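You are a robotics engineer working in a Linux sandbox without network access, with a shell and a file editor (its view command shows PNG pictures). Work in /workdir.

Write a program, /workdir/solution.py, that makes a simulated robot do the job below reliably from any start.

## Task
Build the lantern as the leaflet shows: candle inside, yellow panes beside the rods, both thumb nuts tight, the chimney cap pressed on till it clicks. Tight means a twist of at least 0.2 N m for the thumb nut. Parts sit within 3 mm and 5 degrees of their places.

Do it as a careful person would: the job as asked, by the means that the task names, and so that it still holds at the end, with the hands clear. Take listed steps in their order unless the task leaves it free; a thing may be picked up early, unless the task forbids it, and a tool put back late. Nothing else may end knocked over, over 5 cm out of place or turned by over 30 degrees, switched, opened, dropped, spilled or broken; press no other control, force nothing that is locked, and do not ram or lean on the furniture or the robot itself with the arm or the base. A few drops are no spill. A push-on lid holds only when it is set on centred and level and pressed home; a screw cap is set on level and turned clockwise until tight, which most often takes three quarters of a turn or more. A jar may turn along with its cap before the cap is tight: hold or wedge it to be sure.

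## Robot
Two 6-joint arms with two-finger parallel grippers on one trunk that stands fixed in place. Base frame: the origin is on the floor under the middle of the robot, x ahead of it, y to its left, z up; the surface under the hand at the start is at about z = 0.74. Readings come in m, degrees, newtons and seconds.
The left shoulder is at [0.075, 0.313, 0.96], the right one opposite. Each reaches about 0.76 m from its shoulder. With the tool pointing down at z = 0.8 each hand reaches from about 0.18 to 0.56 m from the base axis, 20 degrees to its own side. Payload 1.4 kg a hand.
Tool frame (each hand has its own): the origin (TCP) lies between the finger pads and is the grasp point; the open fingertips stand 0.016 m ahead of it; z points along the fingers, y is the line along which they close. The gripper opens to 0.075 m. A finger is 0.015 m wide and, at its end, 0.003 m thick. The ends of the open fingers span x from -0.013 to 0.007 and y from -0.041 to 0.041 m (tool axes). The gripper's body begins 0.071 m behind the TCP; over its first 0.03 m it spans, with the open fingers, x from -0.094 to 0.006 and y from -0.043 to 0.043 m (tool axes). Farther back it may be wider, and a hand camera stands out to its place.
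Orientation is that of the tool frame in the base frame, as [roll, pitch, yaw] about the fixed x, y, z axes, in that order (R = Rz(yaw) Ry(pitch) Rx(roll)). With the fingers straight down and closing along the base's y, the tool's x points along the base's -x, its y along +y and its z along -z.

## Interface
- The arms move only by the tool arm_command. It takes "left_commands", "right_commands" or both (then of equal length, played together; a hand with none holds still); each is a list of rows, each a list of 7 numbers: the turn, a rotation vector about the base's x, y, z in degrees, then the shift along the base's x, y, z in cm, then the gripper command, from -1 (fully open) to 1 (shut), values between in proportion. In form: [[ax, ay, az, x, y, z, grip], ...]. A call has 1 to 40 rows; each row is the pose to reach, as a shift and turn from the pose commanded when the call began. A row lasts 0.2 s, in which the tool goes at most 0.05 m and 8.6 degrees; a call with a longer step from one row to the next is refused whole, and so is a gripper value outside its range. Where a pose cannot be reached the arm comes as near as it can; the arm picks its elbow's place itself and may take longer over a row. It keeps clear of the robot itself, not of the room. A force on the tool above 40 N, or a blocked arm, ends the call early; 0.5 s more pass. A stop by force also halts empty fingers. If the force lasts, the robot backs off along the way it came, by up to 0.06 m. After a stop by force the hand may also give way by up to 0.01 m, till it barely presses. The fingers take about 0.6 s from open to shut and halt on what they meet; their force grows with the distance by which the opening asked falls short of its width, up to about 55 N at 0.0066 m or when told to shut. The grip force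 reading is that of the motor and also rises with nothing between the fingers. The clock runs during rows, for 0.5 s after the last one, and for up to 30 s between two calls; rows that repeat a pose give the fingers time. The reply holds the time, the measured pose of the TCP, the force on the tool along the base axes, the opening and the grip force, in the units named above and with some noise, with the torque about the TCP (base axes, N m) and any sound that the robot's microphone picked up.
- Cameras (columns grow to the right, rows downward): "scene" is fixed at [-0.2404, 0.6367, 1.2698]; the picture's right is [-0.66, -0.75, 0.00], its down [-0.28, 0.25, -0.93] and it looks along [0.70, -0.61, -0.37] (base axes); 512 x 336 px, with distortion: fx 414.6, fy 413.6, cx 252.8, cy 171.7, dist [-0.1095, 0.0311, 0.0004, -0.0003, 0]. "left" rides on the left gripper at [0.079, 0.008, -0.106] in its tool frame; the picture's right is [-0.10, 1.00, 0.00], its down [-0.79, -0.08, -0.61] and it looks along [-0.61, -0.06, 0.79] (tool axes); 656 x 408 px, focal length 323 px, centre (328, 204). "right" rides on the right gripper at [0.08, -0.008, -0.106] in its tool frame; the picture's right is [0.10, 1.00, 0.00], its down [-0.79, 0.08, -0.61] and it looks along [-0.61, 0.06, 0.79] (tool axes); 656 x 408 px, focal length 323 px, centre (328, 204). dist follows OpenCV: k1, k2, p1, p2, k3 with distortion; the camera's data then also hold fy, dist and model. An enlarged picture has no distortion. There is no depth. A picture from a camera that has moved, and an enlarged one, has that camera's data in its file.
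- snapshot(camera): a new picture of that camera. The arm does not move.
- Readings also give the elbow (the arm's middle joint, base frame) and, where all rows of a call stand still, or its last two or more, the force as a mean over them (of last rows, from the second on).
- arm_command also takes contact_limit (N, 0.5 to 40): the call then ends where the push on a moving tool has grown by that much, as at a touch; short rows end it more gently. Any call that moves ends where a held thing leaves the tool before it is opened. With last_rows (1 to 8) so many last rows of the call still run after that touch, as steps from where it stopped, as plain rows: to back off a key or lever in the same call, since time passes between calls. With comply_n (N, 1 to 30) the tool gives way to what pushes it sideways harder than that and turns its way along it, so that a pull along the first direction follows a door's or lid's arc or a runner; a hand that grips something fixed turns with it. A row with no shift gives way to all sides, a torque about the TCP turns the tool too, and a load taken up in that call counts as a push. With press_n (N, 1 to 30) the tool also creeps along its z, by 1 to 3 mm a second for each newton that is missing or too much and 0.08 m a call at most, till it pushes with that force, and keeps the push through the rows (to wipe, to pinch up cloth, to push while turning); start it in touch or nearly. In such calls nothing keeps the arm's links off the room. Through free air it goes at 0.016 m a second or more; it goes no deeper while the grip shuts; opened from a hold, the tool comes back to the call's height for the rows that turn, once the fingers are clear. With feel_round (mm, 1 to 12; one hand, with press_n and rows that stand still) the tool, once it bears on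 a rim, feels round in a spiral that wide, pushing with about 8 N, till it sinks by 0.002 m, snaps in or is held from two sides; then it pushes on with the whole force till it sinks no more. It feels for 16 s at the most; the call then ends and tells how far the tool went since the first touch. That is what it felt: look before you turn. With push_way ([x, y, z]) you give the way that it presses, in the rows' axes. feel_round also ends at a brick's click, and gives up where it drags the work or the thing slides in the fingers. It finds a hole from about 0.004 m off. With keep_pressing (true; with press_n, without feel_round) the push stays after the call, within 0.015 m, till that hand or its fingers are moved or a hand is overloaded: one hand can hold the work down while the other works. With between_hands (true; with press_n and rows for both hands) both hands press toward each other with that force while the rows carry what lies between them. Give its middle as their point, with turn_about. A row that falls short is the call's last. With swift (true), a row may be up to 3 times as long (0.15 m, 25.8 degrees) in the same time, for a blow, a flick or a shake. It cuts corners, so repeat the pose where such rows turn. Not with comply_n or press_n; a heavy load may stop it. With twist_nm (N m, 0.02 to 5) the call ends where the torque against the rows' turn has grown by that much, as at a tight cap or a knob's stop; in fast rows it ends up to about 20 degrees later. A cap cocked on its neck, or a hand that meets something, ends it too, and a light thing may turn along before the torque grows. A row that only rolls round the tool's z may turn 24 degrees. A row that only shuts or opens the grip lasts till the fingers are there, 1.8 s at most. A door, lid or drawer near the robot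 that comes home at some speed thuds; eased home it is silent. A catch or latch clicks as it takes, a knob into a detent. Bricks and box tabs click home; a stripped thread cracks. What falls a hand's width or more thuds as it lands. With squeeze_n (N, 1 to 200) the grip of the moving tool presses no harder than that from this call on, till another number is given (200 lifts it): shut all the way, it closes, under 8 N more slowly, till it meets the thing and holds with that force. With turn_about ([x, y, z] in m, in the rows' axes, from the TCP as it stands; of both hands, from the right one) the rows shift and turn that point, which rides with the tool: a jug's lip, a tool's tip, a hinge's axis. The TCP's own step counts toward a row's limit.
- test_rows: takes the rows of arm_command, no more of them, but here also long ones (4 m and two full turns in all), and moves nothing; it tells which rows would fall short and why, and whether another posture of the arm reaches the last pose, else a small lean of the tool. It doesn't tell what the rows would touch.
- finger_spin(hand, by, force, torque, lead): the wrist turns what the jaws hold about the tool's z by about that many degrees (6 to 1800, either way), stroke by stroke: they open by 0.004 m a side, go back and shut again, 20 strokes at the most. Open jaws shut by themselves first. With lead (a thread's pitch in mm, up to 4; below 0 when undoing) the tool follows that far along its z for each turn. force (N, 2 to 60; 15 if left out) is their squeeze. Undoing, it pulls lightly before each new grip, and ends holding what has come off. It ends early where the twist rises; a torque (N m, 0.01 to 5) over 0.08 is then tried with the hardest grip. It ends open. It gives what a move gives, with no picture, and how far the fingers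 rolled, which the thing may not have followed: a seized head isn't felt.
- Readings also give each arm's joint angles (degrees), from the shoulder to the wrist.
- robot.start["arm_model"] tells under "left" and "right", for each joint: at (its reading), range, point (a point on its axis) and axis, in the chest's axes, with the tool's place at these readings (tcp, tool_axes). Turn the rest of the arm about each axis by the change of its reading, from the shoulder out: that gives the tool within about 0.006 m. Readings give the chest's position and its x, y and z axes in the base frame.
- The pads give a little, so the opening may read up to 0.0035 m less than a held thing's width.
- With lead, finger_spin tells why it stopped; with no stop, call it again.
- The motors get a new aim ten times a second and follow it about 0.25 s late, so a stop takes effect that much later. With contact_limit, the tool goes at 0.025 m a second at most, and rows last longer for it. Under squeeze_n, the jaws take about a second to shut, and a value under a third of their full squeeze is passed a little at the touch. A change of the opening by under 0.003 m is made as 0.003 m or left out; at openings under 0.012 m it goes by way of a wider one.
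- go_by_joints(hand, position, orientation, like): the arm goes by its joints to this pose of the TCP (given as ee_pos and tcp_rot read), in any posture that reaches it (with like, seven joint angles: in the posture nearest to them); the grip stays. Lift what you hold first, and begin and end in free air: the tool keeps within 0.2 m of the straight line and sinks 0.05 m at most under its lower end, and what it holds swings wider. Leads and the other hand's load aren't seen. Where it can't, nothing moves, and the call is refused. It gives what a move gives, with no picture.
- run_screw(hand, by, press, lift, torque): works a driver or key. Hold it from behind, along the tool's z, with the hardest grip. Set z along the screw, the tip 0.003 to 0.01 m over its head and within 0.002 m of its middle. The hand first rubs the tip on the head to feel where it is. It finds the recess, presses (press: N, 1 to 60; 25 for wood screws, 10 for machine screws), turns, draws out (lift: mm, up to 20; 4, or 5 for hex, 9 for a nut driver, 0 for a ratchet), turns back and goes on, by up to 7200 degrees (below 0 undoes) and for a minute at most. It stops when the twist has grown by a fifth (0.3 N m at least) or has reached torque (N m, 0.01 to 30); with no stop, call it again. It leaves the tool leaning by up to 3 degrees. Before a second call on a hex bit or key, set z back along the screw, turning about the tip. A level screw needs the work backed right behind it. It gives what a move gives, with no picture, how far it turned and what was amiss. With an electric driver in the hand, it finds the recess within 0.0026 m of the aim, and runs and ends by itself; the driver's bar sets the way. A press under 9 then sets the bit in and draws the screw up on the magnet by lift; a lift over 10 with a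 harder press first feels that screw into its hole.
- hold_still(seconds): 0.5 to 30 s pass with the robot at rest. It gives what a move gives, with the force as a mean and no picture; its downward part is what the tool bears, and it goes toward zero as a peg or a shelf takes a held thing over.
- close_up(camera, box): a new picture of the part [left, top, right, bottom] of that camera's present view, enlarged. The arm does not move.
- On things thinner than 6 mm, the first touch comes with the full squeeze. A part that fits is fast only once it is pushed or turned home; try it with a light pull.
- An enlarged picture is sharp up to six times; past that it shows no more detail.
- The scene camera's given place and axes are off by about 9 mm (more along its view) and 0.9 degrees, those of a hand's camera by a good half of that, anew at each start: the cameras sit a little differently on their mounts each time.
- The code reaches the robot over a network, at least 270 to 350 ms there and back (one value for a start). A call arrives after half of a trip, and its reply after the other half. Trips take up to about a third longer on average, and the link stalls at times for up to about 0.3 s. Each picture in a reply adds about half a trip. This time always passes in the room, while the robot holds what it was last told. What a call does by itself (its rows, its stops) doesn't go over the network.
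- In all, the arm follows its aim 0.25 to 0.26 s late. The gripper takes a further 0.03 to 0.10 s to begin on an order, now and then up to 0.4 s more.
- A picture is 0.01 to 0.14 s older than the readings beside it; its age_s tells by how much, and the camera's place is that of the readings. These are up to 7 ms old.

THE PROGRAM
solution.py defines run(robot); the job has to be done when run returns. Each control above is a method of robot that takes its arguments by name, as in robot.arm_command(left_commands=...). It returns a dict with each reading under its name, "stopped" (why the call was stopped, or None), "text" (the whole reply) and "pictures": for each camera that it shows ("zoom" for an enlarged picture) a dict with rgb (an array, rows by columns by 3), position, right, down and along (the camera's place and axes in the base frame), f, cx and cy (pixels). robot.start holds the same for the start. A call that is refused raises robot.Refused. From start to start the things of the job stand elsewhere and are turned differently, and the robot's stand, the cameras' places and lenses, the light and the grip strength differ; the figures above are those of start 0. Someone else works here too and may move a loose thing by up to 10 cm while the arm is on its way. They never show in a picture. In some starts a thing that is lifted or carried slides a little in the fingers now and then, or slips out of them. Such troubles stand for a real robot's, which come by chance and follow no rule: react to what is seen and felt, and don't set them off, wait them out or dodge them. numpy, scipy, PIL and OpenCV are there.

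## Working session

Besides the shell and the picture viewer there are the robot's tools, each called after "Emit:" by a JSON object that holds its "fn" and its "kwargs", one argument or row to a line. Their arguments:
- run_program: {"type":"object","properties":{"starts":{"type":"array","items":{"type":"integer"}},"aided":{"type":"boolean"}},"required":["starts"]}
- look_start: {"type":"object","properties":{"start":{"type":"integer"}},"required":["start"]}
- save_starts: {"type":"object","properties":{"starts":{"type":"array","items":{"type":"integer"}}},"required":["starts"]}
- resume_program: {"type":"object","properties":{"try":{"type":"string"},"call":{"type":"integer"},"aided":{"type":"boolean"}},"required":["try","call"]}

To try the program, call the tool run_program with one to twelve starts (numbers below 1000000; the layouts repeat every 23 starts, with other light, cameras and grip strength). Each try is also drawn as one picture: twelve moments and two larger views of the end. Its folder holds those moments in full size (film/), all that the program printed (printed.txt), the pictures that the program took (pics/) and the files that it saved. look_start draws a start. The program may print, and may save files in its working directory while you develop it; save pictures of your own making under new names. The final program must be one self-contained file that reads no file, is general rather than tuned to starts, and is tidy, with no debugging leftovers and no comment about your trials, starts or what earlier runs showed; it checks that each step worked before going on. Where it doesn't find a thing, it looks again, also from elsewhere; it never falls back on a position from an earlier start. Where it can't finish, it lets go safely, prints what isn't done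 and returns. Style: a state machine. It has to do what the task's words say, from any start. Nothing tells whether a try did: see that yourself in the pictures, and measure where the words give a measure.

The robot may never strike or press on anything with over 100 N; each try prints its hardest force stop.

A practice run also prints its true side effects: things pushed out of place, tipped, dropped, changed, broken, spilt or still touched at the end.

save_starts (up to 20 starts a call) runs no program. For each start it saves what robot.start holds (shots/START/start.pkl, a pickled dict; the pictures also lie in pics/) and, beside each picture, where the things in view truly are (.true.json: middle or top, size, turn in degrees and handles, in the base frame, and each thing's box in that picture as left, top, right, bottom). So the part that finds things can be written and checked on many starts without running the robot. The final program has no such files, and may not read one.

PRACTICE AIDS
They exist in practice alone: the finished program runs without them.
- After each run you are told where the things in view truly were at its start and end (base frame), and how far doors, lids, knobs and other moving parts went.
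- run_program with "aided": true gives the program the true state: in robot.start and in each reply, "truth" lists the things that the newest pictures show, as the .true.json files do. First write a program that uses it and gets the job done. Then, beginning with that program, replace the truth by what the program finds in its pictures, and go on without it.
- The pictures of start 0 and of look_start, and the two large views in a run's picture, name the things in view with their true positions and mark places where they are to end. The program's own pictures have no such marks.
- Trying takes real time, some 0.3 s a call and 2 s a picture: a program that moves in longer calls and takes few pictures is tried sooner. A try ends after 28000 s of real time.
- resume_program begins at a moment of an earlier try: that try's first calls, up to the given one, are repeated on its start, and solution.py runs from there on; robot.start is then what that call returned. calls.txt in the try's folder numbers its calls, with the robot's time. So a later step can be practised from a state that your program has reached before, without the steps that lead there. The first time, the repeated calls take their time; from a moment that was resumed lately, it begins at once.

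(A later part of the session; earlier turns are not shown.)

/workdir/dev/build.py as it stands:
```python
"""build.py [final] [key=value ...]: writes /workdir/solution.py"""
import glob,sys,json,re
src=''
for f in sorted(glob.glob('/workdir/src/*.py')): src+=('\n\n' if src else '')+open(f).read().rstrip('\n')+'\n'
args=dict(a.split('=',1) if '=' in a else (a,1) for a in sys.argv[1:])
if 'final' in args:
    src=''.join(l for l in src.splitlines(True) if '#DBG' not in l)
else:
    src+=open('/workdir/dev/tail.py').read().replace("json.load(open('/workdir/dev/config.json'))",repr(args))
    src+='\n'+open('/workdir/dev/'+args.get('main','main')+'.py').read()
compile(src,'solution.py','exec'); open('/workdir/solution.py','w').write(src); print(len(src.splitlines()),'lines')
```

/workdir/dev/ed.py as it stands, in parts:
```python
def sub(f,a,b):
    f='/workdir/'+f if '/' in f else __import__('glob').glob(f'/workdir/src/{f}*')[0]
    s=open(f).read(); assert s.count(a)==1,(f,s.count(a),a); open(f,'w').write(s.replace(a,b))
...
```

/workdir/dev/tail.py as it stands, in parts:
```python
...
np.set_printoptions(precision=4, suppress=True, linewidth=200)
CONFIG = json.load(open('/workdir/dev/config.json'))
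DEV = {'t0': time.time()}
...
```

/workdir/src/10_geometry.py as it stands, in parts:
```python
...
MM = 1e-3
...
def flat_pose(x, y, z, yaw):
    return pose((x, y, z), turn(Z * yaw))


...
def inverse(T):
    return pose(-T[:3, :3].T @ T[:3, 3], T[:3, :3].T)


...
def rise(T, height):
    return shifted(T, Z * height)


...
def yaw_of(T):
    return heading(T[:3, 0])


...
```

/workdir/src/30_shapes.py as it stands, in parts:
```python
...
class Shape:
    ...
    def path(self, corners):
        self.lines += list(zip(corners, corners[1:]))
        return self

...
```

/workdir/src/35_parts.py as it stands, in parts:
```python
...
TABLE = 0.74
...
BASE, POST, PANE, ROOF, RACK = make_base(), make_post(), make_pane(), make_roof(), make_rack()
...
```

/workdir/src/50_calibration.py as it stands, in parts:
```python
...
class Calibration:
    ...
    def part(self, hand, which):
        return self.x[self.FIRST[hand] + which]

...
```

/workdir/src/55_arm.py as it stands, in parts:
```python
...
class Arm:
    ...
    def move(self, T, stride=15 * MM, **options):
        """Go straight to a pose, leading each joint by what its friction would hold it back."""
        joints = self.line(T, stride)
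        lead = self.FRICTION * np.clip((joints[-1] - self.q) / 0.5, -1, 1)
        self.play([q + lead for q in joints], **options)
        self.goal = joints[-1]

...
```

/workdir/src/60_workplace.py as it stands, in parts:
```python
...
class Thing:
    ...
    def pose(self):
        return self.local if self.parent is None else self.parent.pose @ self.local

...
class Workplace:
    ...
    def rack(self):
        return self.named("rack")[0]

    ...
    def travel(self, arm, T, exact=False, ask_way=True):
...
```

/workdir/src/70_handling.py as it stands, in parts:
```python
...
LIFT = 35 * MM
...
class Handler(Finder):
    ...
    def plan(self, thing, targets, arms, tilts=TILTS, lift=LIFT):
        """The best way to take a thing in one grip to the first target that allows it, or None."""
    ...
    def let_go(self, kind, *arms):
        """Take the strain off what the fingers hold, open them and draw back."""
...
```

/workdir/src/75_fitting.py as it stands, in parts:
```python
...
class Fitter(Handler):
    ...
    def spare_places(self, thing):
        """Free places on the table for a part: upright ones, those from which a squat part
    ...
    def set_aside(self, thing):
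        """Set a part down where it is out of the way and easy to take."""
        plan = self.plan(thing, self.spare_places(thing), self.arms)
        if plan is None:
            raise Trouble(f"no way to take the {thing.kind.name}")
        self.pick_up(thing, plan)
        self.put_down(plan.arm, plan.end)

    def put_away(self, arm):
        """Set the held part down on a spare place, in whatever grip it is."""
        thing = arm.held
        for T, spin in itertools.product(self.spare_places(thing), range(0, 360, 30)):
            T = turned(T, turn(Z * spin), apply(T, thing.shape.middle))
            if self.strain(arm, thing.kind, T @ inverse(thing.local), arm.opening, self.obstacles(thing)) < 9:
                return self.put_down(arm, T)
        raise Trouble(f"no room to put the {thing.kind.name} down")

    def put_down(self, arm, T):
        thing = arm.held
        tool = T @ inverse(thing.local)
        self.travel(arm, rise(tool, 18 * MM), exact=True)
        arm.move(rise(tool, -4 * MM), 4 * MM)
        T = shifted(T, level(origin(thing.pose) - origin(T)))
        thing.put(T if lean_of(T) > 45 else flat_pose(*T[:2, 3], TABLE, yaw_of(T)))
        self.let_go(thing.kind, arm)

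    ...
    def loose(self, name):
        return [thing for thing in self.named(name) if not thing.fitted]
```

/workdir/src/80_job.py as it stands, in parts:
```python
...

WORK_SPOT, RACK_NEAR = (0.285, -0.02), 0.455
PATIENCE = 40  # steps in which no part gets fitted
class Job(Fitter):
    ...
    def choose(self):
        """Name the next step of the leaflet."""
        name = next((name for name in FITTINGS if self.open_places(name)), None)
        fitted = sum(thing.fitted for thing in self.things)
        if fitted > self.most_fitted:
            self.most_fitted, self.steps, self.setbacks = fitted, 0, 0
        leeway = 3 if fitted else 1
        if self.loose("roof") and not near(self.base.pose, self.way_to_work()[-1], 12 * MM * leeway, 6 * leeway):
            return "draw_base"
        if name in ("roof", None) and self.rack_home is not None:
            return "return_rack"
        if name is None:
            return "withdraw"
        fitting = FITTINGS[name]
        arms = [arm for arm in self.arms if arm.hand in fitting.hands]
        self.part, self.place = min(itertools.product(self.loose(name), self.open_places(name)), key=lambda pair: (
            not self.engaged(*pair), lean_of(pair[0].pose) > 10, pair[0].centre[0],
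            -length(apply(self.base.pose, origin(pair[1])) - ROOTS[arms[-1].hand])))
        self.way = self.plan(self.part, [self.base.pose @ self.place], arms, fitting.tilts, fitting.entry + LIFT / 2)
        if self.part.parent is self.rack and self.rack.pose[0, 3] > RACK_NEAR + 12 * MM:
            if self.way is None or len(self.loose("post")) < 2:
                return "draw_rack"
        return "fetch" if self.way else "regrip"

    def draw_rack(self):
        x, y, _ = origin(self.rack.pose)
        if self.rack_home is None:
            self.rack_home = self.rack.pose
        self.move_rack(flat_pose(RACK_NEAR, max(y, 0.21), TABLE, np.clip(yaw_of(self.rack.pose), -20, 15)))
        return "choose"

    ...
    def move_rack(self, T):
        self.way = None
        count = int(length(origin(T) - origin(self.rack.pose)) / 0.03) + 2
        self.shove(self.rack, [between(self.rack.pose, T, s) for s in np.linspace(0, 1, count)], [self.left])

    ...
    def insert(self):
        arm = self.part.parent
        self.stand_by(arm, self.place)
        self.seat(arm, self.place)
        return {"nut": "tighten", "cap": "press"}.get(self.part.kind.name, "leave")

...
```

```bash
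cd /workdir; grep -n -B3 'TROUBLE.*\(slipped\|left the\|leaves\|not seen in the fingers\)' runs/*/trace.txt | cut -c1-230 | head -80
```

```text
runs/026_start0/trace.txt-98-187 t529 stroke 40 False 0.0235 0.8953 [[298.3  57.1 894.6] yaw 119.8 lean 179.5] [0.08, -0.11, 0.28, -0.06, -0.49, 0.36] [52.9, 30.2, 85.1, 61.0, 0.4, -112.2] [-0.18, 0.18, 0.13]
runs/026_start0/trace.txt-99-188 t529 [([0.293, 0.057, 0.882], -128.0, [0.874, 0.889])]
runs/026_start0/trace.txt-100-196 t557 twist stop stopped in row 11 (right hand): the held thing left the tool; the commanded pose is now the measured one
runs/026_start0/trace.txt:101:196 t557 TROUBLE tighten stopped in row 11 (right hand): the held thing left the tool; the commanded pose is now the measured one
--
runs/026_start0/trace.txt-113-213 t597 observe nut share 0.99 n 39 [[298.8  57.7 872.8] yaw 80.2 lean 0.1] [-0.24 -0.34 -0.32 -0.02  0.13  0.  ] vs truth [ 0.8  0.6 -1.6] tilt 0 
runs/026_start0/trace.txt-114-213 t597 ===== tighten 
runs/026_start0/trace.txt-115-221 t628 twist stop stopped in row 16 (left hand): the held thing left the tool; the commanded pose is now the measured one
runs/026_start0/trace.txt:116:221 t628 TROUBLE tighten stopped in row 16 (left hand): the held thing left the tool; the commanded pose is now the measured one
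--
runs/026_start0/trace.txt-128-237 t665 observe nut share 0.99 n 38 [[298.5  58.  873.2] yaw 80.1 lean 0.3] [-0.22 -0.12 -0.17  0.27 -0.21 -0.  ] vs truth [ 0.7 -0.1 -1.3] tilt 0 
runs/026_start0/trace.txt-129-237 t665 ===== tighten 
runs/026_start0/trace.txt-130-245 t699 twist stop stopped in row 17 (left hand): the held thing left the tool; the commanded pose is now the measured one
runs/026_start0/trace.txt:131:245 t699 TROUBLE tighten stopped in row 17 (left hand): the held thing left the tool; the commanded pose is now the measured one
--
runs/026_start0/trace.txt-143-261 t733 observe nut share 0.99 n 38 [[298.5  57.9 873.1] yaw 80.4 lean 0.2] [-0.47 -0.02 -0.26  0.18 -0.15 -0.  ] vs truth [ 0.7 -0.2 -1.4] tilt 0 
runs/026_start0/trace.txt-144-261 t733 ===== tighten 
runs/026_start0/trace.txt-145-270 t763 twist stop stopped in row 3 (left hand): the held thing left the tool; the commanded pose is now the measured one
runs/026_start0/trace.txt:146:270 t763 TROUBLE tighten stopped in row 3 (left hand): the held thing left the tool; the commanded pose is now the measured one
--
runs/027_start0/trace.txt-47-73 t172 at grasp [ 2.25 -0.81  1.11  0.18  0.48  0.01]
runs/027_start0/trace.txt-48-75 t175 shut 0.0292 [ 2.16 -0.41  1.07  0.12  0.38  0.1 ]
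runs/027_start0/trace.txt-49-76 t177 ===== insert 
runs/027_start0/trace.txt:50:78 t184 TROUBLE insert stopped in row 5 (right hand): the held thing left the tool; the commanded pose is now the measured one
--
runs/027_start0/trace.txt-107-192 t462 stroke 169 0.02 0 [[318.1  63.5 892.5] yaw -175.3 lean 175.6] [0.0, 0.0, 0.0, 0.0, 0.0, 0.0] [53.5, 42.8, 64.3, 66.2, -2.7, -48.0]
runs/027_start0/trace.txt-108-197 t480 tighten 0.5 -33.71 0.023 [[296.4  65.6 893.8] yaw -73.4 lean 179.9]
runs/027_start0/trace.txt-109-198 t480 [([0.293, 0.061, 0.882], 86.0, [0.874, 0.889])]
runs/027_start0/trace.txt:110:202 t498 TROUBLE tighten stopped in row 19 (right hand): the held thing left the tool; the commanded pose is now the measured one
--
runs/027_start2/trace.txt-180-329 t827 anchor share 0.91 n 623 [[274.1 -12.4 739. ] yaw 80.6 lean 0.1] [ 8.12  9.66 -0.98  0.12 -0.07 -0.2 ] 
runs/027_start2/trace.txt-181-330 t827 anchor share 0.89 n 390 [[275.  -13.9 740. ] yaw 80.3 lean 0.3] [ 6.85  8.53  0.05 -0.21  0.16 -0.43] 
runs/027_start2/trace.txt-182-330 t827 observe cap share 0.37 n 73 [[286.9 -25.5 942.5] yaw 95.7 lean 0.9] [-5.55 -5.6  -5.27  0.32 -0.05  0.  ] vs truth [ -1.3   1.4 -34.5] tilt 4 
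runs/027_start2/trace.txt:183:330 t827 TROUBLE insert the cap is not seen in the fingers
--
runs/027_start2/trace.txt-187-331 t827 anchor share 0.90 n 618 [[274.  -12.4 739.3] yaw 80.5 lean 0.2] [ 8.16  9.79 -0.72  0.15 -0.09 -0.2 ] 
runs/027_start2/trace.txt-188-332 t827 anchor share 0.89 n 391 [[274.8 -13.6 740. ] yaw 80.3 lean 0.2] [ 7.02  8.73 -0.   -0.14  0.12 -0.45] 
runs/027_start2/trace.txt-189-332 t827 observe cap share 0.40 n 73 [[286.5 -25.4 943.4] yaw 95.7 lean 0.5] [-5.41 -4.99 -4.38  0.25  0.83  0.  ] vs truth [ -2.7   1.6 -33.6] tilt 3 
runs/027_start2/trace.txt:190:332 t827 TROUBLE insert the cap is not seen in the fingers
--
runs/027_start2/trace.txt-194-333 t827 anchor share 0.89 n 616 [[274.  -12.4 739.3] yaw 80.5 lean 0.2] [ 8.09  9.76 -0.7   0.15 -0.09 -0.21] 
runs/027_start2/trace.txt-195-334 t827 anchor share 0.89 n 391 [[274.8 -13.7 740. ] yaw 80.3 lean 0.2] [ 6.99  8.71  0.03 -0.15  0.11 -0.43] 
runs/027_start2/trace.txt-196-334 t827 observe cap share 0.40 n 97 [[282.7 -46.1 957.1] yaw 95.6 lean 6.6] [-25.25   0.92   9.56  -0.22  -5.96  -0.02] vs truth [ -6.4 -20.5 -20. ] tilt 3 
runs/027_start2/trace.txt:197:334 t827 TROUBLE insert the cap is not seen in the fingers
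--
runs/029_start24/trace.txt-120-147 t349 press 15 [-2.0027  1.39   -5.5015]  [0.2, 1.1, 14.9] 26.9
runs/029_start24/trace.txt-121-148 t351 press 18 [-1.9     0.973  -6.1964]  [0.1, 1.3, 19.1] 26.9
runs/029_start24/trace.txt-122-149 t352 press 21 [-1.9785  1.3433 -7.6036]  snap [0.1, 1.9, 20.6] 27.4
runs/029_start24/trace.txt:123:150 t354 TROUBLE press stopped in row 3 (right hand): the held thing left the tool; the commanded pose is now the measured one
--
runs/029_start7/trace.txt-48-77 t237 refresh candle share 0.95 n 217 [[ 296.9 -269.7  759. ] yaw 179.8 lean 90.0] [ 1.72  2.96  1.06  0.26 -0.12  0.08]
runs/029_start7/trace.txt-49-78 t242 at grasp [ 0.69  0.01  0.12 -0.09  0.04 -0.1 ]
runs/029_start7/trace.txt-50-80 t245 shut 0.0371 [ 0.5  -0.09  0.13  0.01  0.04 -0.1 ]
runs/029_start7/trace.txt:51:81 t248 TROUBLE regrip stopped in row 5 (right hand): the held thing left the tool; the commanded pose is now the measured one
```

```bash
cd /workdir; grep -v 'anchor\|poised' runs/027_start0/trace.txt | sed -n 25,50p | cut -c1-200; echo; grep -v 'anchor\|poised' runs/029_start7/trace.txt | sed -n 22,50p | cut -c1-200; grep -n 'left the tool' -B1 -A2 runs/027_start0/replies.txt | head -12 | cut -c1-900
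```

```text
57 t135 slide [[376.  66. 740.] yaw 74.4 lean 0.0] 7.092 [ 0.58  0.61  4.27 -0.32 -1.22 -1.43] [-1.52  0.25  4.88 -0.36 -1.13  1.32] [0.0128, 0.0128]
58 t137 slide [[348.2  57.7 740. ] yaw 74.8 lean 0.0] 7.312 [ 0.89  2.13  5.31 -0.09 -0.83 -1.03] [-1.06 -1.93  5.3   0.21 -1.29  0.84] [0.0128, 0.0128]
59 t139 slide [[325.4  46.9 740. ] yaw 75.2 lean 0.0] 7.506 [ 1.24  1.12  5.4  -0.18 -0.81 -1.14] [-0.43 -2.41  5.78  0.58 -1.16  0.85] [0.0128, 0.0128]
60 t141 slide [[307.8  33.8 740. ] yaw 75.8 lean 0.0] 7.262 [ 0.65 -6.    5.85  1.11 -0.82 -0.72] [ 1.51 -0.2   5.07  0.12 -0.59  0.67] [0.0128, 0.0128]
61 t143 slide [[295.1  18.2 740. ] yaw 76.4 lean 0.0] 6.811 [-1.25 -9.55  5.93  2.56 -0.71 -0.21] [4.52 0.12 3.95 0.46 0.32 0.59] [0.0128, 0.0128]
62 t144 slide [[287.5   0.3 740. ] yaw 77.2 lean 0.0] 6.421 [-2.62 -7.92  5.72  2.28 -0.93  0.89] [ 6.67 -0.62  2.68  0.91  1.01  1.31] [0.0128, 0.0128]
63 t146 slide [[285. -20. 740.] yaw 78.0 lean 0.0] 6.077 [-2.05 -5.37  5.76  1.69 -0.99  1.13] [ 7.08 -1.86  2.77  0.95  0.95  1.27] [0.0128, 0.0128]
64 t148 slide [[285. -20. 740.] yaw 78.0 lean 0.0] 5.846 [ 5.35 -2.23  2.69  1.07  0.28  1.03] [-1.92  1.1   5.85 -0.23 -1.34  0.49] [0.0128, 0.0126]
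70 t159 ===== choose 
70 t159 ===== fetch roof
72 t168 refresh roof share 0.92 n 569 [[ 607.4 -243.   751.4] yaw 85.0 lean 0.3] [-3.7   1.5  -0.44  0.03  0.07 -0.2 ]
73 t172 at grasp [ 2.25 -0.81  1.11  0.18  0.48  0.01]
75 t175 shut 0.0292 [ 2.16 -0.41  1.07  0.12  0.38  0.1 ]
76 t177 ===== insert 
78 t184 TROUBLE insert stopped in row 5 (right hand): the held thing left the tool; the commanded pose is now the measured one
78 t184 ===== recover 
81 t188 ===== find 
83 t193 large roof share 0.93 n 215 [[ 581.6 -175.   752.9] yaw 91.6 lean 0.2]
83 t193 ===== choose 
83 t193 ===== fetch roof
85 t202 refresh roof share 0.93 n 567 [[ 582.  -177.4  751.7] yaw 91.4 lean 0.2] [-2.43 -0.36 -1.23 -0.05 -0.02 -0.19]
86 t206 at grasp [-1.09 -0.16 -1.14 -0.15 -0.16  0.15]
88 t209 shut 0.0292 [-0.19  0.05 -0.11 -0.19 -0.06  0.06]
89 t211 ===== insert 
93 t218 observe roof share 0.96 n 958 [[279.4 -20.  894.2] yaw 79.8 lean 1.5] [ 0.14  0.49 -2.64  0.37  0.37  0.17] vs truth [0.1 0.7 0.4] tilt 2 
97 t233 lowered [ 0.3417 -0.347   4.6694] [-0.01, 0.15, 0.05, -0.09, -0.09, 0.08]

55 t176 at grasp [-0.26  0.05 -0.53 -0.14  0.06  0.11]
57 t179 shut 0.0129 [-0.51 -0.02 -0.38 -0.09  0.06  0.2 ]
58 t184 at grasp [-2.06  0.08  0.02  0.18 -0.23 -0.07]
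60 t186 shut 0.0125 [-0.82 -0.14  0.2   0.13 -0.14  0.01]
61 t188 slide [[447.4  53.8 740. ] yaw -76.3 lean 0.0] 6.589 [-1.48  1.32  2.29 -0.   -1.18 -0.8 ] [-0.44 -0.09  1.86 -0.31 -1.2   0.73] [0.0129, 0.0129]
62 t190 slide [[409.3  51.1 740. ] yaw -76.4 lean 0.0] 6.678 [-1.29  1.77  3.04  0.03 -1.14 -1.13] [ 0.25  0.45  2.35 -0.21 -0.89  1.04] [0.0129, 0.0129]
63 t192 slide [[376.3  46.5 740. ] yaw -76.5 lean 0.0] 6.724 [ 0.14  0.    3.4   0.06 -0.69 -1.33] [-0.23 -0.31  4.13 -0.18 -1.21  0.91] [0.0129, 0.0125]
64 t194 slide [[348.4  40.  740. ] yaw -76.7 lean 0.0] 6.469 [-0.27 -4.12  4.9   0.73 -0.74 -0.87] [ 1.54  2.19  4.67 -0.48 -0.95  0.9 ] [0.0125, 0.0125]
65 t196 slide [[325.6  31.7 740. ] yaw -76.8 lean 0.0] 6.192 [-0.04 -5.63  5.27  1.26 -0.49 -0.53] [ 1.74  1.25  5.76 -0.28 -0.7   0.96] [0.0125, 0.0125]
66 t198 slide [[307.8  21.5 740. ] yaw -77.1 lean 0.0] 5.888 [-1.05 -6.57  5.48  1.85 -0.93 -0.04] [ 1.83  0.28  5.48 -0.02 -0.68  0.83] [0.0125, 0.0125]
67 t200 slide [[295.1   9.5 740. ] yaw -77.3 lean 0.0] 5.601 [-0.87 -8.39  4.47  2.19 -0.68  0.13] [ 2.13 -2.56  5.17  0.64 -0.68  0.6 ] [0.0129, 0.0129]
68 t201 slide [[287.5  -4.3 740. ] yaw -77.6 lean 0.0] 5.555 [  0.98 -11.15   3.14   2.41  -0.11   0.68] [ 1.54 -0.31  6.08  0.67 -0.52  0.16] [0.0129, 0.0125]
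69 t203 slide [[285. -20. 740.] yaw -78.0 lean 0.0] 5.54 [-0.19 -4.13  3.39  1.47 -0.2   1.5 ] [ 3.47 -3.68  4.53  1.14 -0.23  0.4 ] [0.0129, 0.0125]
75 t214 ===== choose 
75 t214 ===== regrip candle
77 t237 refresh candle share 0.95 n 217 [[ 296.9 -269.7  759. ] yaw 179.8 lean 90.0] [ 1.72  2.96  1.06  0.26 -0.12  0.08]
78 t242 at grasp [ 0.69  0.01  0.12 -0.09  0.04 -0.1 ]
80 t245 shut 0.0371 [ 0.5  -0.09  0.13  0.01  0.04 -0.1 ]
81 t248 TROUBLE regrip stopped in row 5 (right hand): the held thing left the tool; the commanded pose is now the measured one
81 t248 ===== recover 
84 t253 ===== find 
90 t268 identify candle share 0.03 n 390 [[705.2 667.8 741. ] yaw -0.0 lean 0.2]  [(0.06, 'candle', 0), (0.03, 'candle', 70), (0.01, 'candle', 91), (0.0, 'candle', 70), (0.0, 'candle', 91)]
96 t280 identify candle share 0.40 n 347 [[721.8 -22.6 759.2] yaw 3.0 lean 90.4]  [(0.4, 'candle', 90), (0.36, 'candle', 71), (0.36, 'candle', 90), (0.3, 'candle', 70), (0.23, 'candle', 1)]
102 t298 identify candle share 0.42 n 380 [[ 571.6 -491.7  755.7] yaw -124.4 lean 69.0]  [(0.42, 'candle', 69), (0.39, 'candle', 90), (0.38, 'candle', 69), (0.36, 'candle', 89), (0.35, 'candle', 1)]
108 t314 identify candle share 0.98 n 360 [[ 298.7 -264.8  759.2] yaw 174.5 lean 89.9]  [(0.98, 'candle', 90), (0.83, 'candle', 92), (0.4, 'candle', 73), (0.37, 'candle', 70), (0.29, 'candle', 2)]
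108 t314 wick 0.3 0.1534464 [[ 298.7 -264.8  759.2] yaw 174.5 lean 89.9]
108 t314 found candle [[ 298.7 -264.8  759.2] yaw 88.8 lean 89.9]
108 t314 ===== choose 
108 t314 ===== regrip candle
77-#77 arm_command {'left_commands': 7} t: 179.5 | left_ee_pos: [0.2986, 0.1407, 0.9899] | left_tcp_rot: [-178.6, 39.7, 82.3] | left_force: [3.3, -1.2, 1.3] | left_moment: [0.12, -0.01, -0.01] | left_opening: 0.0247 | left_gripper_force: 0.1 | left_joint angles: [19.2, -3.2, 0.0, 107.9, 67.6, 50.9, -76.2] | right_ee_pos: [0.5978, -0.2406, 0.8344] | right_tcp_rot: [179.4, 23.0, 175.5] | right_force: [-1.5, -0.7, -3.9] | right_moment: [0.01, -0.05, 0.01] | right_opening: 0.0292 | right_gripper_force: 54.6 | right_joint angles: [6.6, 55.8, 0.0, 56.0, 45.5, 93.7, 10.2]
78:#78 arm_command {'right_commands': 19} t: 183.5 | left_ee_pos: [0.2985, 0.1404, 0.9897] | left_tcp_rot: [-178.5, 39.7, 82.3] | left_force: [-0.7, -0.1, 0.7] | left_moment: [-0.04, 0.02, 0.01] | left_opening: 0.0247 | left_gripper_force: 0.0 | left_joint angles: [19.3, -3.1, 0.0, 107.9, 67.6, 50.9, -76.2] | right_ee_pos: [0.5378, -0.1273, 0.8948] | right_tcp_rot: [176.9, 22.8, 173.5] | right_force: [-1.7, -0.5, -0.3] | right_moment: [0.01, -0.05, 0.02] | right_opening: 0.0 | right_gripper_force: 38.6 | right_joint angles: [20.2, 44.0, 0.0, 63.4, 50.7, 97.2, 24.7] | stopped in row 5 (right hand): the held thing left the tool; the commanded pose is now the measured one
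79-#79 arm_command {'right_commands': 2} t: 184.7 | left_ee_pos: [0.2986, 0.1405, 0.9898] | left_tcp_rot: [-178.5, 39.7, 82.2] | left_force: [-1.5, -0.2, 0.1] | left_moment: [0.02, -0.02, 0.01] | left_opening: 0.0247 | left_gripper_force: 0.1 | left_joint angles: [19.3, -3.1, 0.0, 107.9, 67.6, 50.9, -76.3] | right_ee_pos: [0.5363, -0.1278, 0.8952] | right_tcp_rot: [177.1, 22.5, 173.5] | right_force: [3.0, 0.4, -0.2] | right_moment: [0.02, 0.03, 0.03] | right_opening: 0.0 | right_gripper_force: 38.1 | right_joint angles: [20.2, 44.0, 0.0, 63.4, 51.1, 97.3, 24.7]
80-#80 arm_command {'right_commands': 1} t: 186.3 | left_ee_pos: [0.2986, 0.1405, 0.9898] | left_tcp_rot: [-178.5, 39.7, 82.2] | left_force: [0.2, -0.4, -0.1] | left_moment: [-0.03, 0.02, 0.01] | left_opening: 0.0247 | left_gripper_force: 0.0 | left_joint angles: [19.3, -3.1, 0.0, 107.9, 67.6, 50.9, -76.3] | right_ee_pos: [0.5359, -0.1283, 0.8949] | right_tcp_rot: [177.3, 22.4, 173.6] | right_force: [-0.1, 0.4, 0.5] | right_moment: [-0.02, -0.01, -0.01] | right_opening: 0.0417 | right_gripper_force: 0.1 | right_joint angles: [20.2, 44.0, 0.0, 63.4, 51.2, 97.4, 24.7]
--
191-#191 arm_command {'right_commands': 2} t: 458.0 | left_ee_pos: [0.2867, 0.3003, 1.0373] | left_tcp_rot: [-179.2, 20.3, -177.8] | left_force: [-0.1, 0.0, 0.1] | left_mean force: [-0.2, 0.25, 0.11] | left_moment: [0.02, 0.02, 0.01] | left_opening: 0.0247 | left_gripper_force: 0.1 | left_joint angles: [-0.5, -17.5, 0.0, 106.1, 71.0, 89.8, 1.5] | right_ee_pos: [0.285, 0.0774, 0.899] | right_tcp_rot: [-175.9, 1.5, -37.4] | right_force: [2.4, 2.8, 0.0] | right_mean force: [2.48, 5.46, 0.91] | right_moment: [-0.04, 0.02, 0.01] | right_opening: 0.0245 | right_gripper_force: 27.9 | right_joint angles: [64.6, 36.8, 0.0, 74.1, 64.7, 89.4, -77.9]
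192:#192 arm_command {'right_commands': 13, 'twist_nm': 0.15, 'swift': True} t: 461.9 | left_ee_pos: [0.2867, 0.3004, 1.0373] | left_tcp_rot: [-179.2, 20.4, -177.8] | left_force: [1.1, 0.8, 0.8] | left_moment: [-0.03, 0.04, 0.01] | left_opening: 0.0247 | left_gripper_force: 0.0 | left_joint angles: [-0.6, -17.5, 0.0, 106.1, 71.0, 89.8, 1.5] | right_ee_pos: [0.3078, 0.0766, 0.8956] | right_tcp_rot: [176.8, 6.5, -174.8] | right_force: [-0.8, -1.8, -1.2] | right_moment: [-0.01, -0.06, 0.02] | right_opening: 0.0 | right_gripper_force: 42.7 | right_joint angles: [53.5, 42.8, 0.0, 64.4, 66.1, 92.6, 47.9] | stopped in row 11 (right hand): the held thing left the tool; the commanded pose is now the measured one
193-#193 arm_command {'right_commands': 1} t: 463.4 | left_ee_pos: [0.2867, 0.3004, 1.0373] | left_tcp_rot: [-179.2, 20.4, -177.8] | left_force: [0.4, 0.0, 0.3] | left_moment: [-0.03, -0.01, 0.0] | left_opening: 0.0247 | left_gripper_force: 0.1 | left_joint angles: [-0.6, -17.5, 0.0, 106.1, 71.0, 89.8, 1.5] | right_ee_pos: [0.3064, 0.0757, 0.8953] | right_tcp_rot: [177.0, 6.2, -174.8] | right_force: [2.5, 0.5, -0.8] | right_moment: [-0.06, -0.07, 0.05] | right_opening: 0.0473 | right_gripper_force: 0.0 | right_joint angles: [53.5, 42.8, 0.0, 64.4, 66.4, 92.6, 48.0]
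194-#194 arm_command {'right_commands': 17, 'swift': True} t: 467.7 | left_ee_pos: [0.2867, 0.3004, 1.0373] | left_tcp_rot: [-179.2, 20.3, -177.8] | left_force: [1.7, 0.0, 0.9] | left_moment: [0.01, -0.01, -0.02] | left_opening: 0.0247 | left_gripper_force: 0.1 | left_joint angles: [-0.6, -17.5, 0.0, 106.1, 71.0, 89.8, 1.5] | right_ee_pos: [0.2805, 0.0755, 0.8976] | right_tcp_rot: [-176.3, 0.4, -37.4] | right_force: [0.9, 0.4, 0.2] | right_moment: [-0.01, 0.03, -0.03] | right_opening: 0.0473 | right_gripper_force: 0.0 | right_joint angles: [65.4, 36.7, 0.0, 74.8, 64.9, 90.4, -77.2]
--
201-#201 arm_command {'left_commands': 20} t: 492.7 | left_ee_pos: [0.272, 0.2196, 1.0391] | left_tcp_rot: [-178.4, 39.0, 97.4] | left_force: [0.2, 1.6, -1.9] | left_moment: [-0.04, 0.05, -0.04] | left_opening: 0.0247 | left_gripper_force: 0.0 | left_joint angles: [2.7, -14.6, 0.0, 106.0, 82.5, 51.4, -78.3] | right_ee_pos: [0.2772, -0.3051, 1.0167] | right_tcp_rot: [-177.8, 16.7, -178.2] | right_force: [2.4, 1.7, -17.6] | right_moment: [-0.46, -0.21, -0.02] | right_opening: 0.0231 | right_gripper_force: 54.6 | right_joint angles: [0.4, -17.1, 0.0, 110.1, 70.2, 91.8, -1.4]
202:#202 arm_command {'right_commands': 19} t: 497.8 | left_ee_pos: [0.2721, 0.2198, 1.0389] | left_tcp_rot: [-178.4, 39.0, 97.4] | left_force: [0.1, 0.5, 1.3] | left_moment: [0.04, 0.02, 0.0] | left_opening: 0.0247 | left_gripper_force: 0.2 | left_joint angles: [2.7, -14.6, 0.0, 106.0, 82.5, 51.3, -78.3] | right_ee_pos: [0.2991, 0.0537, 0.9308] | right_tcp_rot: [176.7, 1.1, 156.3] | right_force: [-1.0, -1.5, -1.7] | right_moment: [-0.1, 0.03, 0.08] | right_opening: 0.0 | right_gripper_force: 32.2 | right_joint angles: [50.3, 34.7, 0.0, 70.3, 71.5, 90.1, 74.0] | stopped in row 19 (right hand): the held thing left the tool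; the commanded pose is now the measured one
```

```bash
cd /workdir; cat dev/ed.py; python3 - <<'E'
import sys
sys.path.insert(0,'/workdir/dev')
from ed import *
sub('80','WORK_SPOT, RACK_NEAR = (0.285, -0.02), 0.455','WORK_SPOT, RACK_NEAR = (0.285, -0.02), 0.44')
sub('80','''        if self.part.parent is self.rack and self.rack.pose[0, 3] > RACK_NEAR + 12 * MM:
            if self.way is None or len(self.loose("post")) < 2:
                return "draw_rack"
''','''        if self.part.parent is self.rack:
            too_far = self.rack.pose[0, 3] - RACK_NEAR
            if too_far > 15 * MM and len(self.loose("post")) < 2 or too_far > -15 * MM and self.way is None:
                return "draw_rack"
''')
sub('80','''        self.move_rack(flat_pose(RACK_NEAR, max(y, 0.21), TABLE, np.clip(yaw_of(self.rack.pose), -20, 15)))
''','''        yaw = np.clip(yaw_of(self.rack.pose), -20, 15)
        self.move_rack(flat_pose(min(RACK_NEAR, x - 20 * MM), max(y, 0.22), TABLE, yaw))
''')
sub('75','''        plan = self.plan(thing, self.spare_places(thing), self.arms)
        if plan is None:
''','''        plan = thing.shape is not PANE and self.plan(thing, self.spare_places(thing), self.arms)
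        if not plan:
''')
sub('75','''        thing = arm.held
        for T, spin in itertools.product(self.spare_places(thing), range(0, 360, 30)):
''','''        thing = arm.held
        if thing.shape is PANE:
            return self.put_back(arm)
        for T, spin in itertools.product(self.spare_places(thing), range(0, 360, 30)):
''')
sub('75','''    def put_down(self, arm, T):
''','''    def put_back(self, arm):
        """Stand the held part in its slot in the rack again."""
        thing = arm.held
        tool = max((self.rack.pose @ thing.slot @ flat_pose(0, 0, 0, yaw) @ inverse(thing.local)
                    for yaw in (0, 180)), key=arm.room)
        self.travel(arm, rise(tool, LIFT), exact=True)
        arm.move(tool, 4 * MM)
        thing.parent, thing.local = self.rack, thing.slot
        self.let_go(thing.kind, arm)

    def put_down(self, arm, T):
''')
E
cat src/65_finding.py
```

```text
def sub(f,a,b):
    f='/workdir/'+f if '/' in f else __import__('glob').glob(f'/workdir/src/{f}*')[0]
    s=open(f).read(); assert s.count(a)==1,(f,s.count(a),a); open(f,'w').write(s.replace(a,b))
def cut(f,a,b,new):
    """replace from a up to (not including) b; b None = end"""
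    f=__import__('glob').glob(f'/workdir/src/{f}*')[0]
    s=open(f).read(); assert s.count(a)==1,(f,s.count(a),a); i=s.index(a); j=len(s) if b is None else s.index(b,i+1)
    open(f,'w').write(s[:i]+new+s[j:])
# ---------------------------------------------------------------- finding things

REGION = vec(0.14, -0.62), vec(0.72, 0.6)
# Places from which a hand looks round: x, y, heading and tilt.
LOOKOUTS = {"left": [(0.28, 0.24, -8, 27), (0.29, 0.16, -20, 14), (0.29, 0.36, 5, 18), (0.24, 0.2, -30, 0)],
            "right": [(0.28, -0.17, 5, 26), (0.3, -0.16, 5, 13), (0.3, -0.34, 0, 18), (0.24, -0.2, 30, 0)]}
# How a pane may stand where grooves hide and guide its sides: about home, or at any height.
IN_GROOVES = [spread(vec(0.7, 0.5, z) * MM, vec(0.2, 0.5, 0.2)) for z in (2, 8)]


def attitudes(kind, step):
    """The ways in which a part may lie."""
    spins = np.arange(0, kind.spin or 1, step)
    found = [turn(Z * spin) for spin in spins]
    for lean in kind.leans[1:]:
        headings = np.arange(0, 1 if lean == 180 else 360, step if lean > 45 else 2 * step)
        found += [turn(Z * way) @ turn(Y * lean) for way in headings]
    return found


def spots_of(kind, picture, within):
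    """Spots in the patches of a part's colour that a picture shows within a mask."""
    height, least = TABLE + min(kind.shape.extent[2], 0.03), min(0.2 * kind.shape.radius ** 2, 3e-4)
    mask = (picture.colours[kind.colours[0]] & within).astype(np.uint8)
    mask = cv2.morphologyEx(mask, cv2.MORPH_OPEN, np.ones((3, 3), np.uint8))
    labels = cv2.connectedComponents(mask)[1]
    v, u = np.nonzero(labels)
    spots, labels = picture.at_height(np.column_stack([u, v]), height), labels[v, u]
    areas = picture.local(spots)[:, 2] ** 3 / (picture.eye[2] - height) / picture.f ** 2
    inside = ((spots[:, :2] > REGION[0]) & (spots[:, :2] < REGION[1])).all(1)
    found = []
    for label in np.nonzero(np.bincount(labels, areas * inside) > least)[0]:
        patch, area = spots[inside & (labels == label)], areas[inside & (labels == label)]
        cells = ((patch - patch.min(0)) // 0.065).astype(int) @ (1, 100, 0)
        found += [patch[cells == cell].mean(0) for cell in np.unique(cells)
                  if area[cells == cell].sum() > least]
    return found


class Finder(Workplace):
    """Finds things in the pictures of the hand cameras and keeps the calibration up to date."""

    def see_fingers(self, arm):
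        given, shape = self.calibration.given_mounts[arm.hand], hand_shape(arm.opening)
        data = self.robot.snapshot(camera=arm.hand)["pictures"][arm.hand]
        picture = Picture(data, given, 0.05 * MM)
        guesses = [pose(Z * depth * MM) for depth in (-12, -4, 4, 12)]
        start = best_first(search(picture, shape, guesses, 40, 4, keep_height=False))[0][1]
        fit = fit_edges([picture], shape, np.eye(4), spread(5 * MM, 0.35), [start], (20, 12, 6, 3))
        note("fingers", [picture], shape, fit)  #DBG
        if fit.share > 0.8:
            self.calibration.see_fingers(arm.hand, inverse(given) @ fit.pose, fit.info)
        return fit.share > 0.8

    def look_round(self, arm, number):
        """Go to a lookout and take a picture."""
        x, y, yaw, tilt = LOOKOUTS[arm.hand][number]
        self.travel(arm, pose((x, y, 1.0 + 0.002 * tilt), tool_axes(yaw, tilt)))
        picture = self.look(arm)
        picture.blockers = self.blockers(arm, ())
        return picture

    def floor(self, spot):
        """The height of what lies under a spot."""
        for name, top in (("base", 24), ("board", 10), ("rack", 10)):
            for thing in self.named(name):
                if not thing.lost and (np.abs(apply(inverse(thing.pose), spot)[:2]) < thing.shape.extent[:2]).all():
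                    return TABLE + top * MM
        return TABLE

    def resting(self, picture, shape, R, spot):
        """The pose of a part that is turned by R, rests on what is under it and is seen at a spot."""
        corners = (shape.corners - shape.middle) @ R.T
        foot = corners[corners[:, 2] < corners[:, 2].min() + 0.3 * MM].mean(0)
        pixel = picture.pixels(spot)
        spot = picture.at_height(pixel, TABLE + 5 * MM - foot[2])
        spot = picture.at_height(pixel, self.floor(spot + foot) - foot[2])
        return pose(spot - R @ shape.middle, R)

    def doubt(self, arm, T, shift, angle):
        """The covariance of a thing's seen pose, with so much doubt of its own."""
        return self.calibration.doubt(arm.hand, arm.q, T) + spread(shift, angle)

    def find_large(self, arm, picture, kind, shape):
        """The best fit of one of the large, upright things in a picture."""
        guesses, within = [], picture.unclaimed()
        for spot in spots_of(kind, picture, within):
            place = vec(*spot[:2], self.floor(spot))
            guesses += [pose(place, R) for R in attitudes(kind, 10)]
        found = best_first(search(picture, shape, guesses, 54, 3))[:30]
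        found = best_first([(score * picture.coloured(shape, T, kind.colours, within), T)
                            for score, T in found])
        best = None
        for _, T in found[:4]:
            tilt = 4 if shape is ROOF else 1
            doubt = self.doubt(arm, T, vec(12, 12, 3 * tilt) * MM, vec(tilt, tilt, 5))
            fit = locate(picture, shape, T, doubt, rounds=2)
            if picture.coloured(shape, fit.pose, kind.colours, within) > 0.55 and fit.count > 40:
                best = max(best or fit, fit, key=lambda f: f.share)
                if best.share > 0.88:
                    break
        note(f"large {kind.name}", [picture], shape, best)  #DBG
        return best

    def frame(self, thing):
        """A thing with what stands firmly on it: the things, and their joint shape."""
        things = [thing, *(other for other in self.group(thing)
                           if other is not thing and other.shape in (POST, ROOF))]
        shape = Shape(thing.shape.smooth)
        for other in things:
            shape.add(other.shape, np.eye(4) if other is thing else other.local)
        return things, shape

    def anchor(self, arm, picture):
        """Place a picture by the base that it shows, and learn from the difference."""
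        things, shape = self.frame(self.base)
        picture.blockers, picture.slack = self.blockers(arm, things), 0.1 * MM
        doubt = self.doubt(arm, self.base.pose, 0, 0)
        fit = locate(picture, shape, self.base.pose, doubt, rounds=5)
        good = fit.share > 0.73 and fit.count > 60
        note("anchor", [picture], shape, fit, step_between(self.base.pose, fit.pose), Quiet((self.base.pose, doubt)))  #DBG
        if good:
            seen = inverse(picture.place) @ fit.pose
            self.calibration.see_base(arm.hand, arm.q, seen, fit.info)
            picture.place = self.base.pose @ inverse(seen)
        picture.slack = 0.25 * MM if good else 1.5 * MM
        return good

    def lookouts(self, first):
        """Pictures from one lookout after the other, by the given arm first, if its hand is empty."""
        for arm in (first, self.other(first)):
            for number in range(0 if arm.held else len(LOOKOUTS[arm.hand])):
                yield arm, self.look_round(arm, number)

    def find_base(self):
        base, shape = self.base, self.frame(self.base)[1]
        seen = self.find_fixture(self.right, base.kind, shape, base)
        before = yaw_of(base.pose)
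        self.calibration.place_base(flat_pose(*seen[:2, 3], TABLE, before + wrap(yaw_of(seen) - before, 180)), 15 * MM, 4)

    def view_base(self, arm, swing_by, elevation):
        things, shape = self.frame(self.base)
        points = apply(self.base.pose, shape.corners)
        azimuth = heading(self.base.centre - ROOTS[arm.hand]) + swing_by
        self.travel(arm, self.vantage(arm, things, points, 0.3, elevation, azimuth))
        return self.anchor(arm, self.look(arm, points, 2))

    def find_fixture(self, first, kind, shape, stale=None):
        """The pose of a large thing; stale is that thing, if it was known to be somewhere else."""
        best, share = None, 0.66
        for arm, picture in self.lookouts(first):
            picture.blockers = self.blockers(arm, self.group(stale) if stale else ())
            fit = self.find_large(arm, picture, kind, shape)
            if fit and fit.share > share:
                spot = picture.at_height(picture.pixels(origin(fit.pose)), TABLE)
                best, share = fit.pose if shape is ROOF else flat_pose(*spot, yaw_of(fit.pose)), fit.share
            if share > 0.75:
                break
        if best is None:
            raise Trouble(f"the {kind.name} is nowhere to be seen")
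        return best

    def seen_at(self, kind, T):
        """Where two views show a part that is thought to be near the pose T; None if they don't."""
        shape, spot = kind.shape, apply(T, kind.shape.middle)
        arm = self.nearest_arm(spot)
        pictures = self.two_views(arm, spot, shape.radius + 15 * MM, [])
        doubt = self.doubt(arm, T, 0, 0) + (IN_GROOVES[0] if shape is PANE else spread(4 * MM, 2))
        starts = [locate(picture, shape, T, doubt, 0.8).pose for picture in pictures]
        fit = fit_edges(pictures, shape, T, doubt, starts, (6, 4, 3))
        coloured = max(picture.coloured(shape, fit.pose, kind.colours, picture.clear > 0) for picture in pictures)
        note(f"seen_at {kind.name}", pictures, shape, fit, step_between(T, fit.pose), coloured)  #DBG
        return fit.pose if fit.share > 0.72 and fit.count > 25 and coloured > 0.2 else None

    def nearest_arm(self, spot):
        return min(self.arms, key=lambda arm: length(spot - ROOTS[arm.hand]) + bool(arm.held))

    def two_views(self, arm, spot, radius, tried):
        points = spot + radius * np.vstack([np.eye(3), -np.eye(3)]) * (0.4, 0.4, 0.1) + Z * 5 * MM
        pictures = []
        for elevation in (54, 36):
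            self.travel(arm, self.vantage(arm, (), points, 0.24, elevation, tried=tried))
            picture = self.look(arm, spot + 2.5 * (points - spot), 3.5)
            picture.blockers = self.blockers(arm, ())
            pictures.append(picture)
            tried.append(unit(spot - picture.eye))
        return pictures

    def candidates(self, picture, kinds):
        """Where small parts of these kinds may be, likeliest first."""
        found = []
        for kind in kinds:
            within = picture.clear > 0 if kind.shape is CANDLE else picture.unclaimed()
            for spot in spots_of(kind, picture, within):
                guesses = [self.resting(picture, kind.shape, R, spot) for R in attitudes(kind, 30)]
                reach = 0.8 * kind.shape.radius * picture.f / length(spot - picture.eye)
                for score, T in best_first(search(picture, kind.shape, guesses, reach, 1))[:3]:
                    score *= picture.coloured(kind.shape, T, kind.colours, within)
                    found.append((score, apply(T, kind.shape.middle)))
        spots = []
        for score, spot in best_first(found):
            if score > 0.03 and all(length(spot - other) > 25 * MM for _, other in spots):
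                spots.append((score, spot))
        say("candidates", [kind.name for kind in kinds], [(round(float(s), 2), (p * 1e3).round().tolist()) for s, p in spots[:5]]) if kinds and "robot" in DEV else 0  #DBG
        return [spot for _, spot in spots]

    def identify(self, pictures, kinds, spot):
        """The part that two views of a spot show: its kind and its fit."""
        tried = []
        for kind in kinds:
            shape, turns, found = kind.shape, attitudes(kind, 15), []
            for picture in pictures:
                guesses = [self.resting(picture, shape, R, spot) for R in turns]
                pixels_per_metre = picture.f / length(spot - picture.eye)
                scale = int(np.clip(shape.radius * pixels_per_metre / 20, 2, 4))
                found.append(search(picture, shape, guesses, 0.025 * pixels_per_metre, scale))
            ranked = best_first([(sum(score for score, _ in views), [T for _, T in views])
                                 for views in zip(*found)])
            for lean in kind.leans:
                for _, starts in [entry for entry in ranked if abs(lean_of(entry[1][0]) - lean) < 1][:2]:
                    doubt = spread(6 * MM, vec(1, 1, 8) * (10 if lean % 180 else 1))
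                    fit = fit_edges(pictures, shape, between(*starts, 0.5), doubt, starts, (12, 8, 5, 3))
                    coloured = max(picture.coloured(shape, fit.pose, kind.colours, picture.clear > 0)
                                   for picture in pictures)
                    tried.append((fit.share * min(1, 2 * coloured) + 0.03 * (lean == 0), kind, fit))
        score, kind, fit = best_first(tried)[0]
        note(f"identify {kind.name}", pictures, kind.shape, fit, Quiet((spot,)), [(round(s, 2), k.name, round(lean_of(f.pose))) for s, k, f in best_first(tried)[:5]])  #DBG
        return score, kind, fit.pose

    def examine(self, spot, kinds):
        """Look closely at a spot; gives the part that lies there, or None."""
        arm, tried = self.nearest_arm(spot), []
        for _ in range(2):
            pictures = self.two_views(arm, spot, max(kind.shape.radius for kind in kinds) + 15 * MM, tried)
            score, kind, T = self.identify(pictures, kinds, spot)
            if score > 0.76:
                return Thing(kind, squared(kind, wick_up(pictures, T) if kind.shape is CANDLE else T))
            if score < 0.6:
                break
            spot = apply(T, kind.shape.middle)
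        return None

    def find_small(self, wanted):
        """Look for parts, given as a list of names with one entry for each, till all are found."""
        wanted, examined = list(wanted), []
        for _, picture in self.lookouts(self.left if "post" in wanted else self.right):
            for colour in ("brass", "white", "red"):
                kinds = [KINDS[name] for name in sorted(set(wanted)) if KINDS[name].colours[0] == colour]
                spots = [spot for spot in self.candidates(picture, kinds)
                         if sum(length(spot - old) < 20 * MM for old in examined) < 2]
                for spot in spots[:1 + sum(KINDS[name] in kinds for name in wanted)]:
                    if not any(kind.name in wanted for kind in kinds):
                        break
                    if any(length(spot - thing.centre) < 20 * MM for thing in self.things):
                        continue
                    examined.append(spot)
                    thing = self.examine(spot, kinds)
                    if thing and thing.kind.name in wanted and not any(
                            length(thing.centre - other.centre) < 12 * MM for other in self.things):
                        wanted.remove(thing.kind.name)
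                        self.things.append(thing)
                        say("found", thing.kind.name, thing.pose)  #DBG
            if not wanted:
                return
        raise Trouble(f"not to be seen: {', '.join(wanted)}")


def squared(kind, T):
    """The same pose of a round part, but with its y axis level."""
    axis = T[:3, 2]
    if kind.spin or abs(axis[2]) > 0.9999:
        return T
    across = unit(np.cross(Z, axis))
    return pose(origin(T), np.column_stack([np.cross(across, axis), across, axis]))


def wick_up(pictures, T):
    """Of a candle's two poses, end for end, the one in which the pictures show its wick."""
    def evidence(P):
        wick = apply(P, [(0, 0, z * MM) for z in np.linspace(60.5, 65, 6)])
        seen = []
        for picture in pictures:
            pixels = picture.pixels(wick)
            shown = picture.shows(pixels) & ~hidden(picture.eye, wick, [*picture.blockers, Blocker(CANDLE, P, 0)])
            if shown.sum() > 3:
                size = int(3 * MM * picture.f / length(wick[0] - picture.eye)) | 1
                light = picture.tones[:, :, 0]
                around = cv2.morphologyEx(light, cv2.MORPH_CLOSE, np.ones((size, size)))
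                thin = cv2.dilate(1 - (light + 0.01) / (around + 0.01), np.ones((size, size)))
                seen.append(np.median(sample(thin, pixels[shown][None])))
        return np.mean(seen) if seen else 0.46
    flipped = T @ pose(2 * CANDLE.middle, turn(Y * 180))
    say("wick", evidence(T), evidence(flipped), T)  #DBG
    return max(T, flipped, key=evidence)
```

```bash
cd /workdir
python3 dev/build.py setbacks=5
```

```text
2435 lines
```

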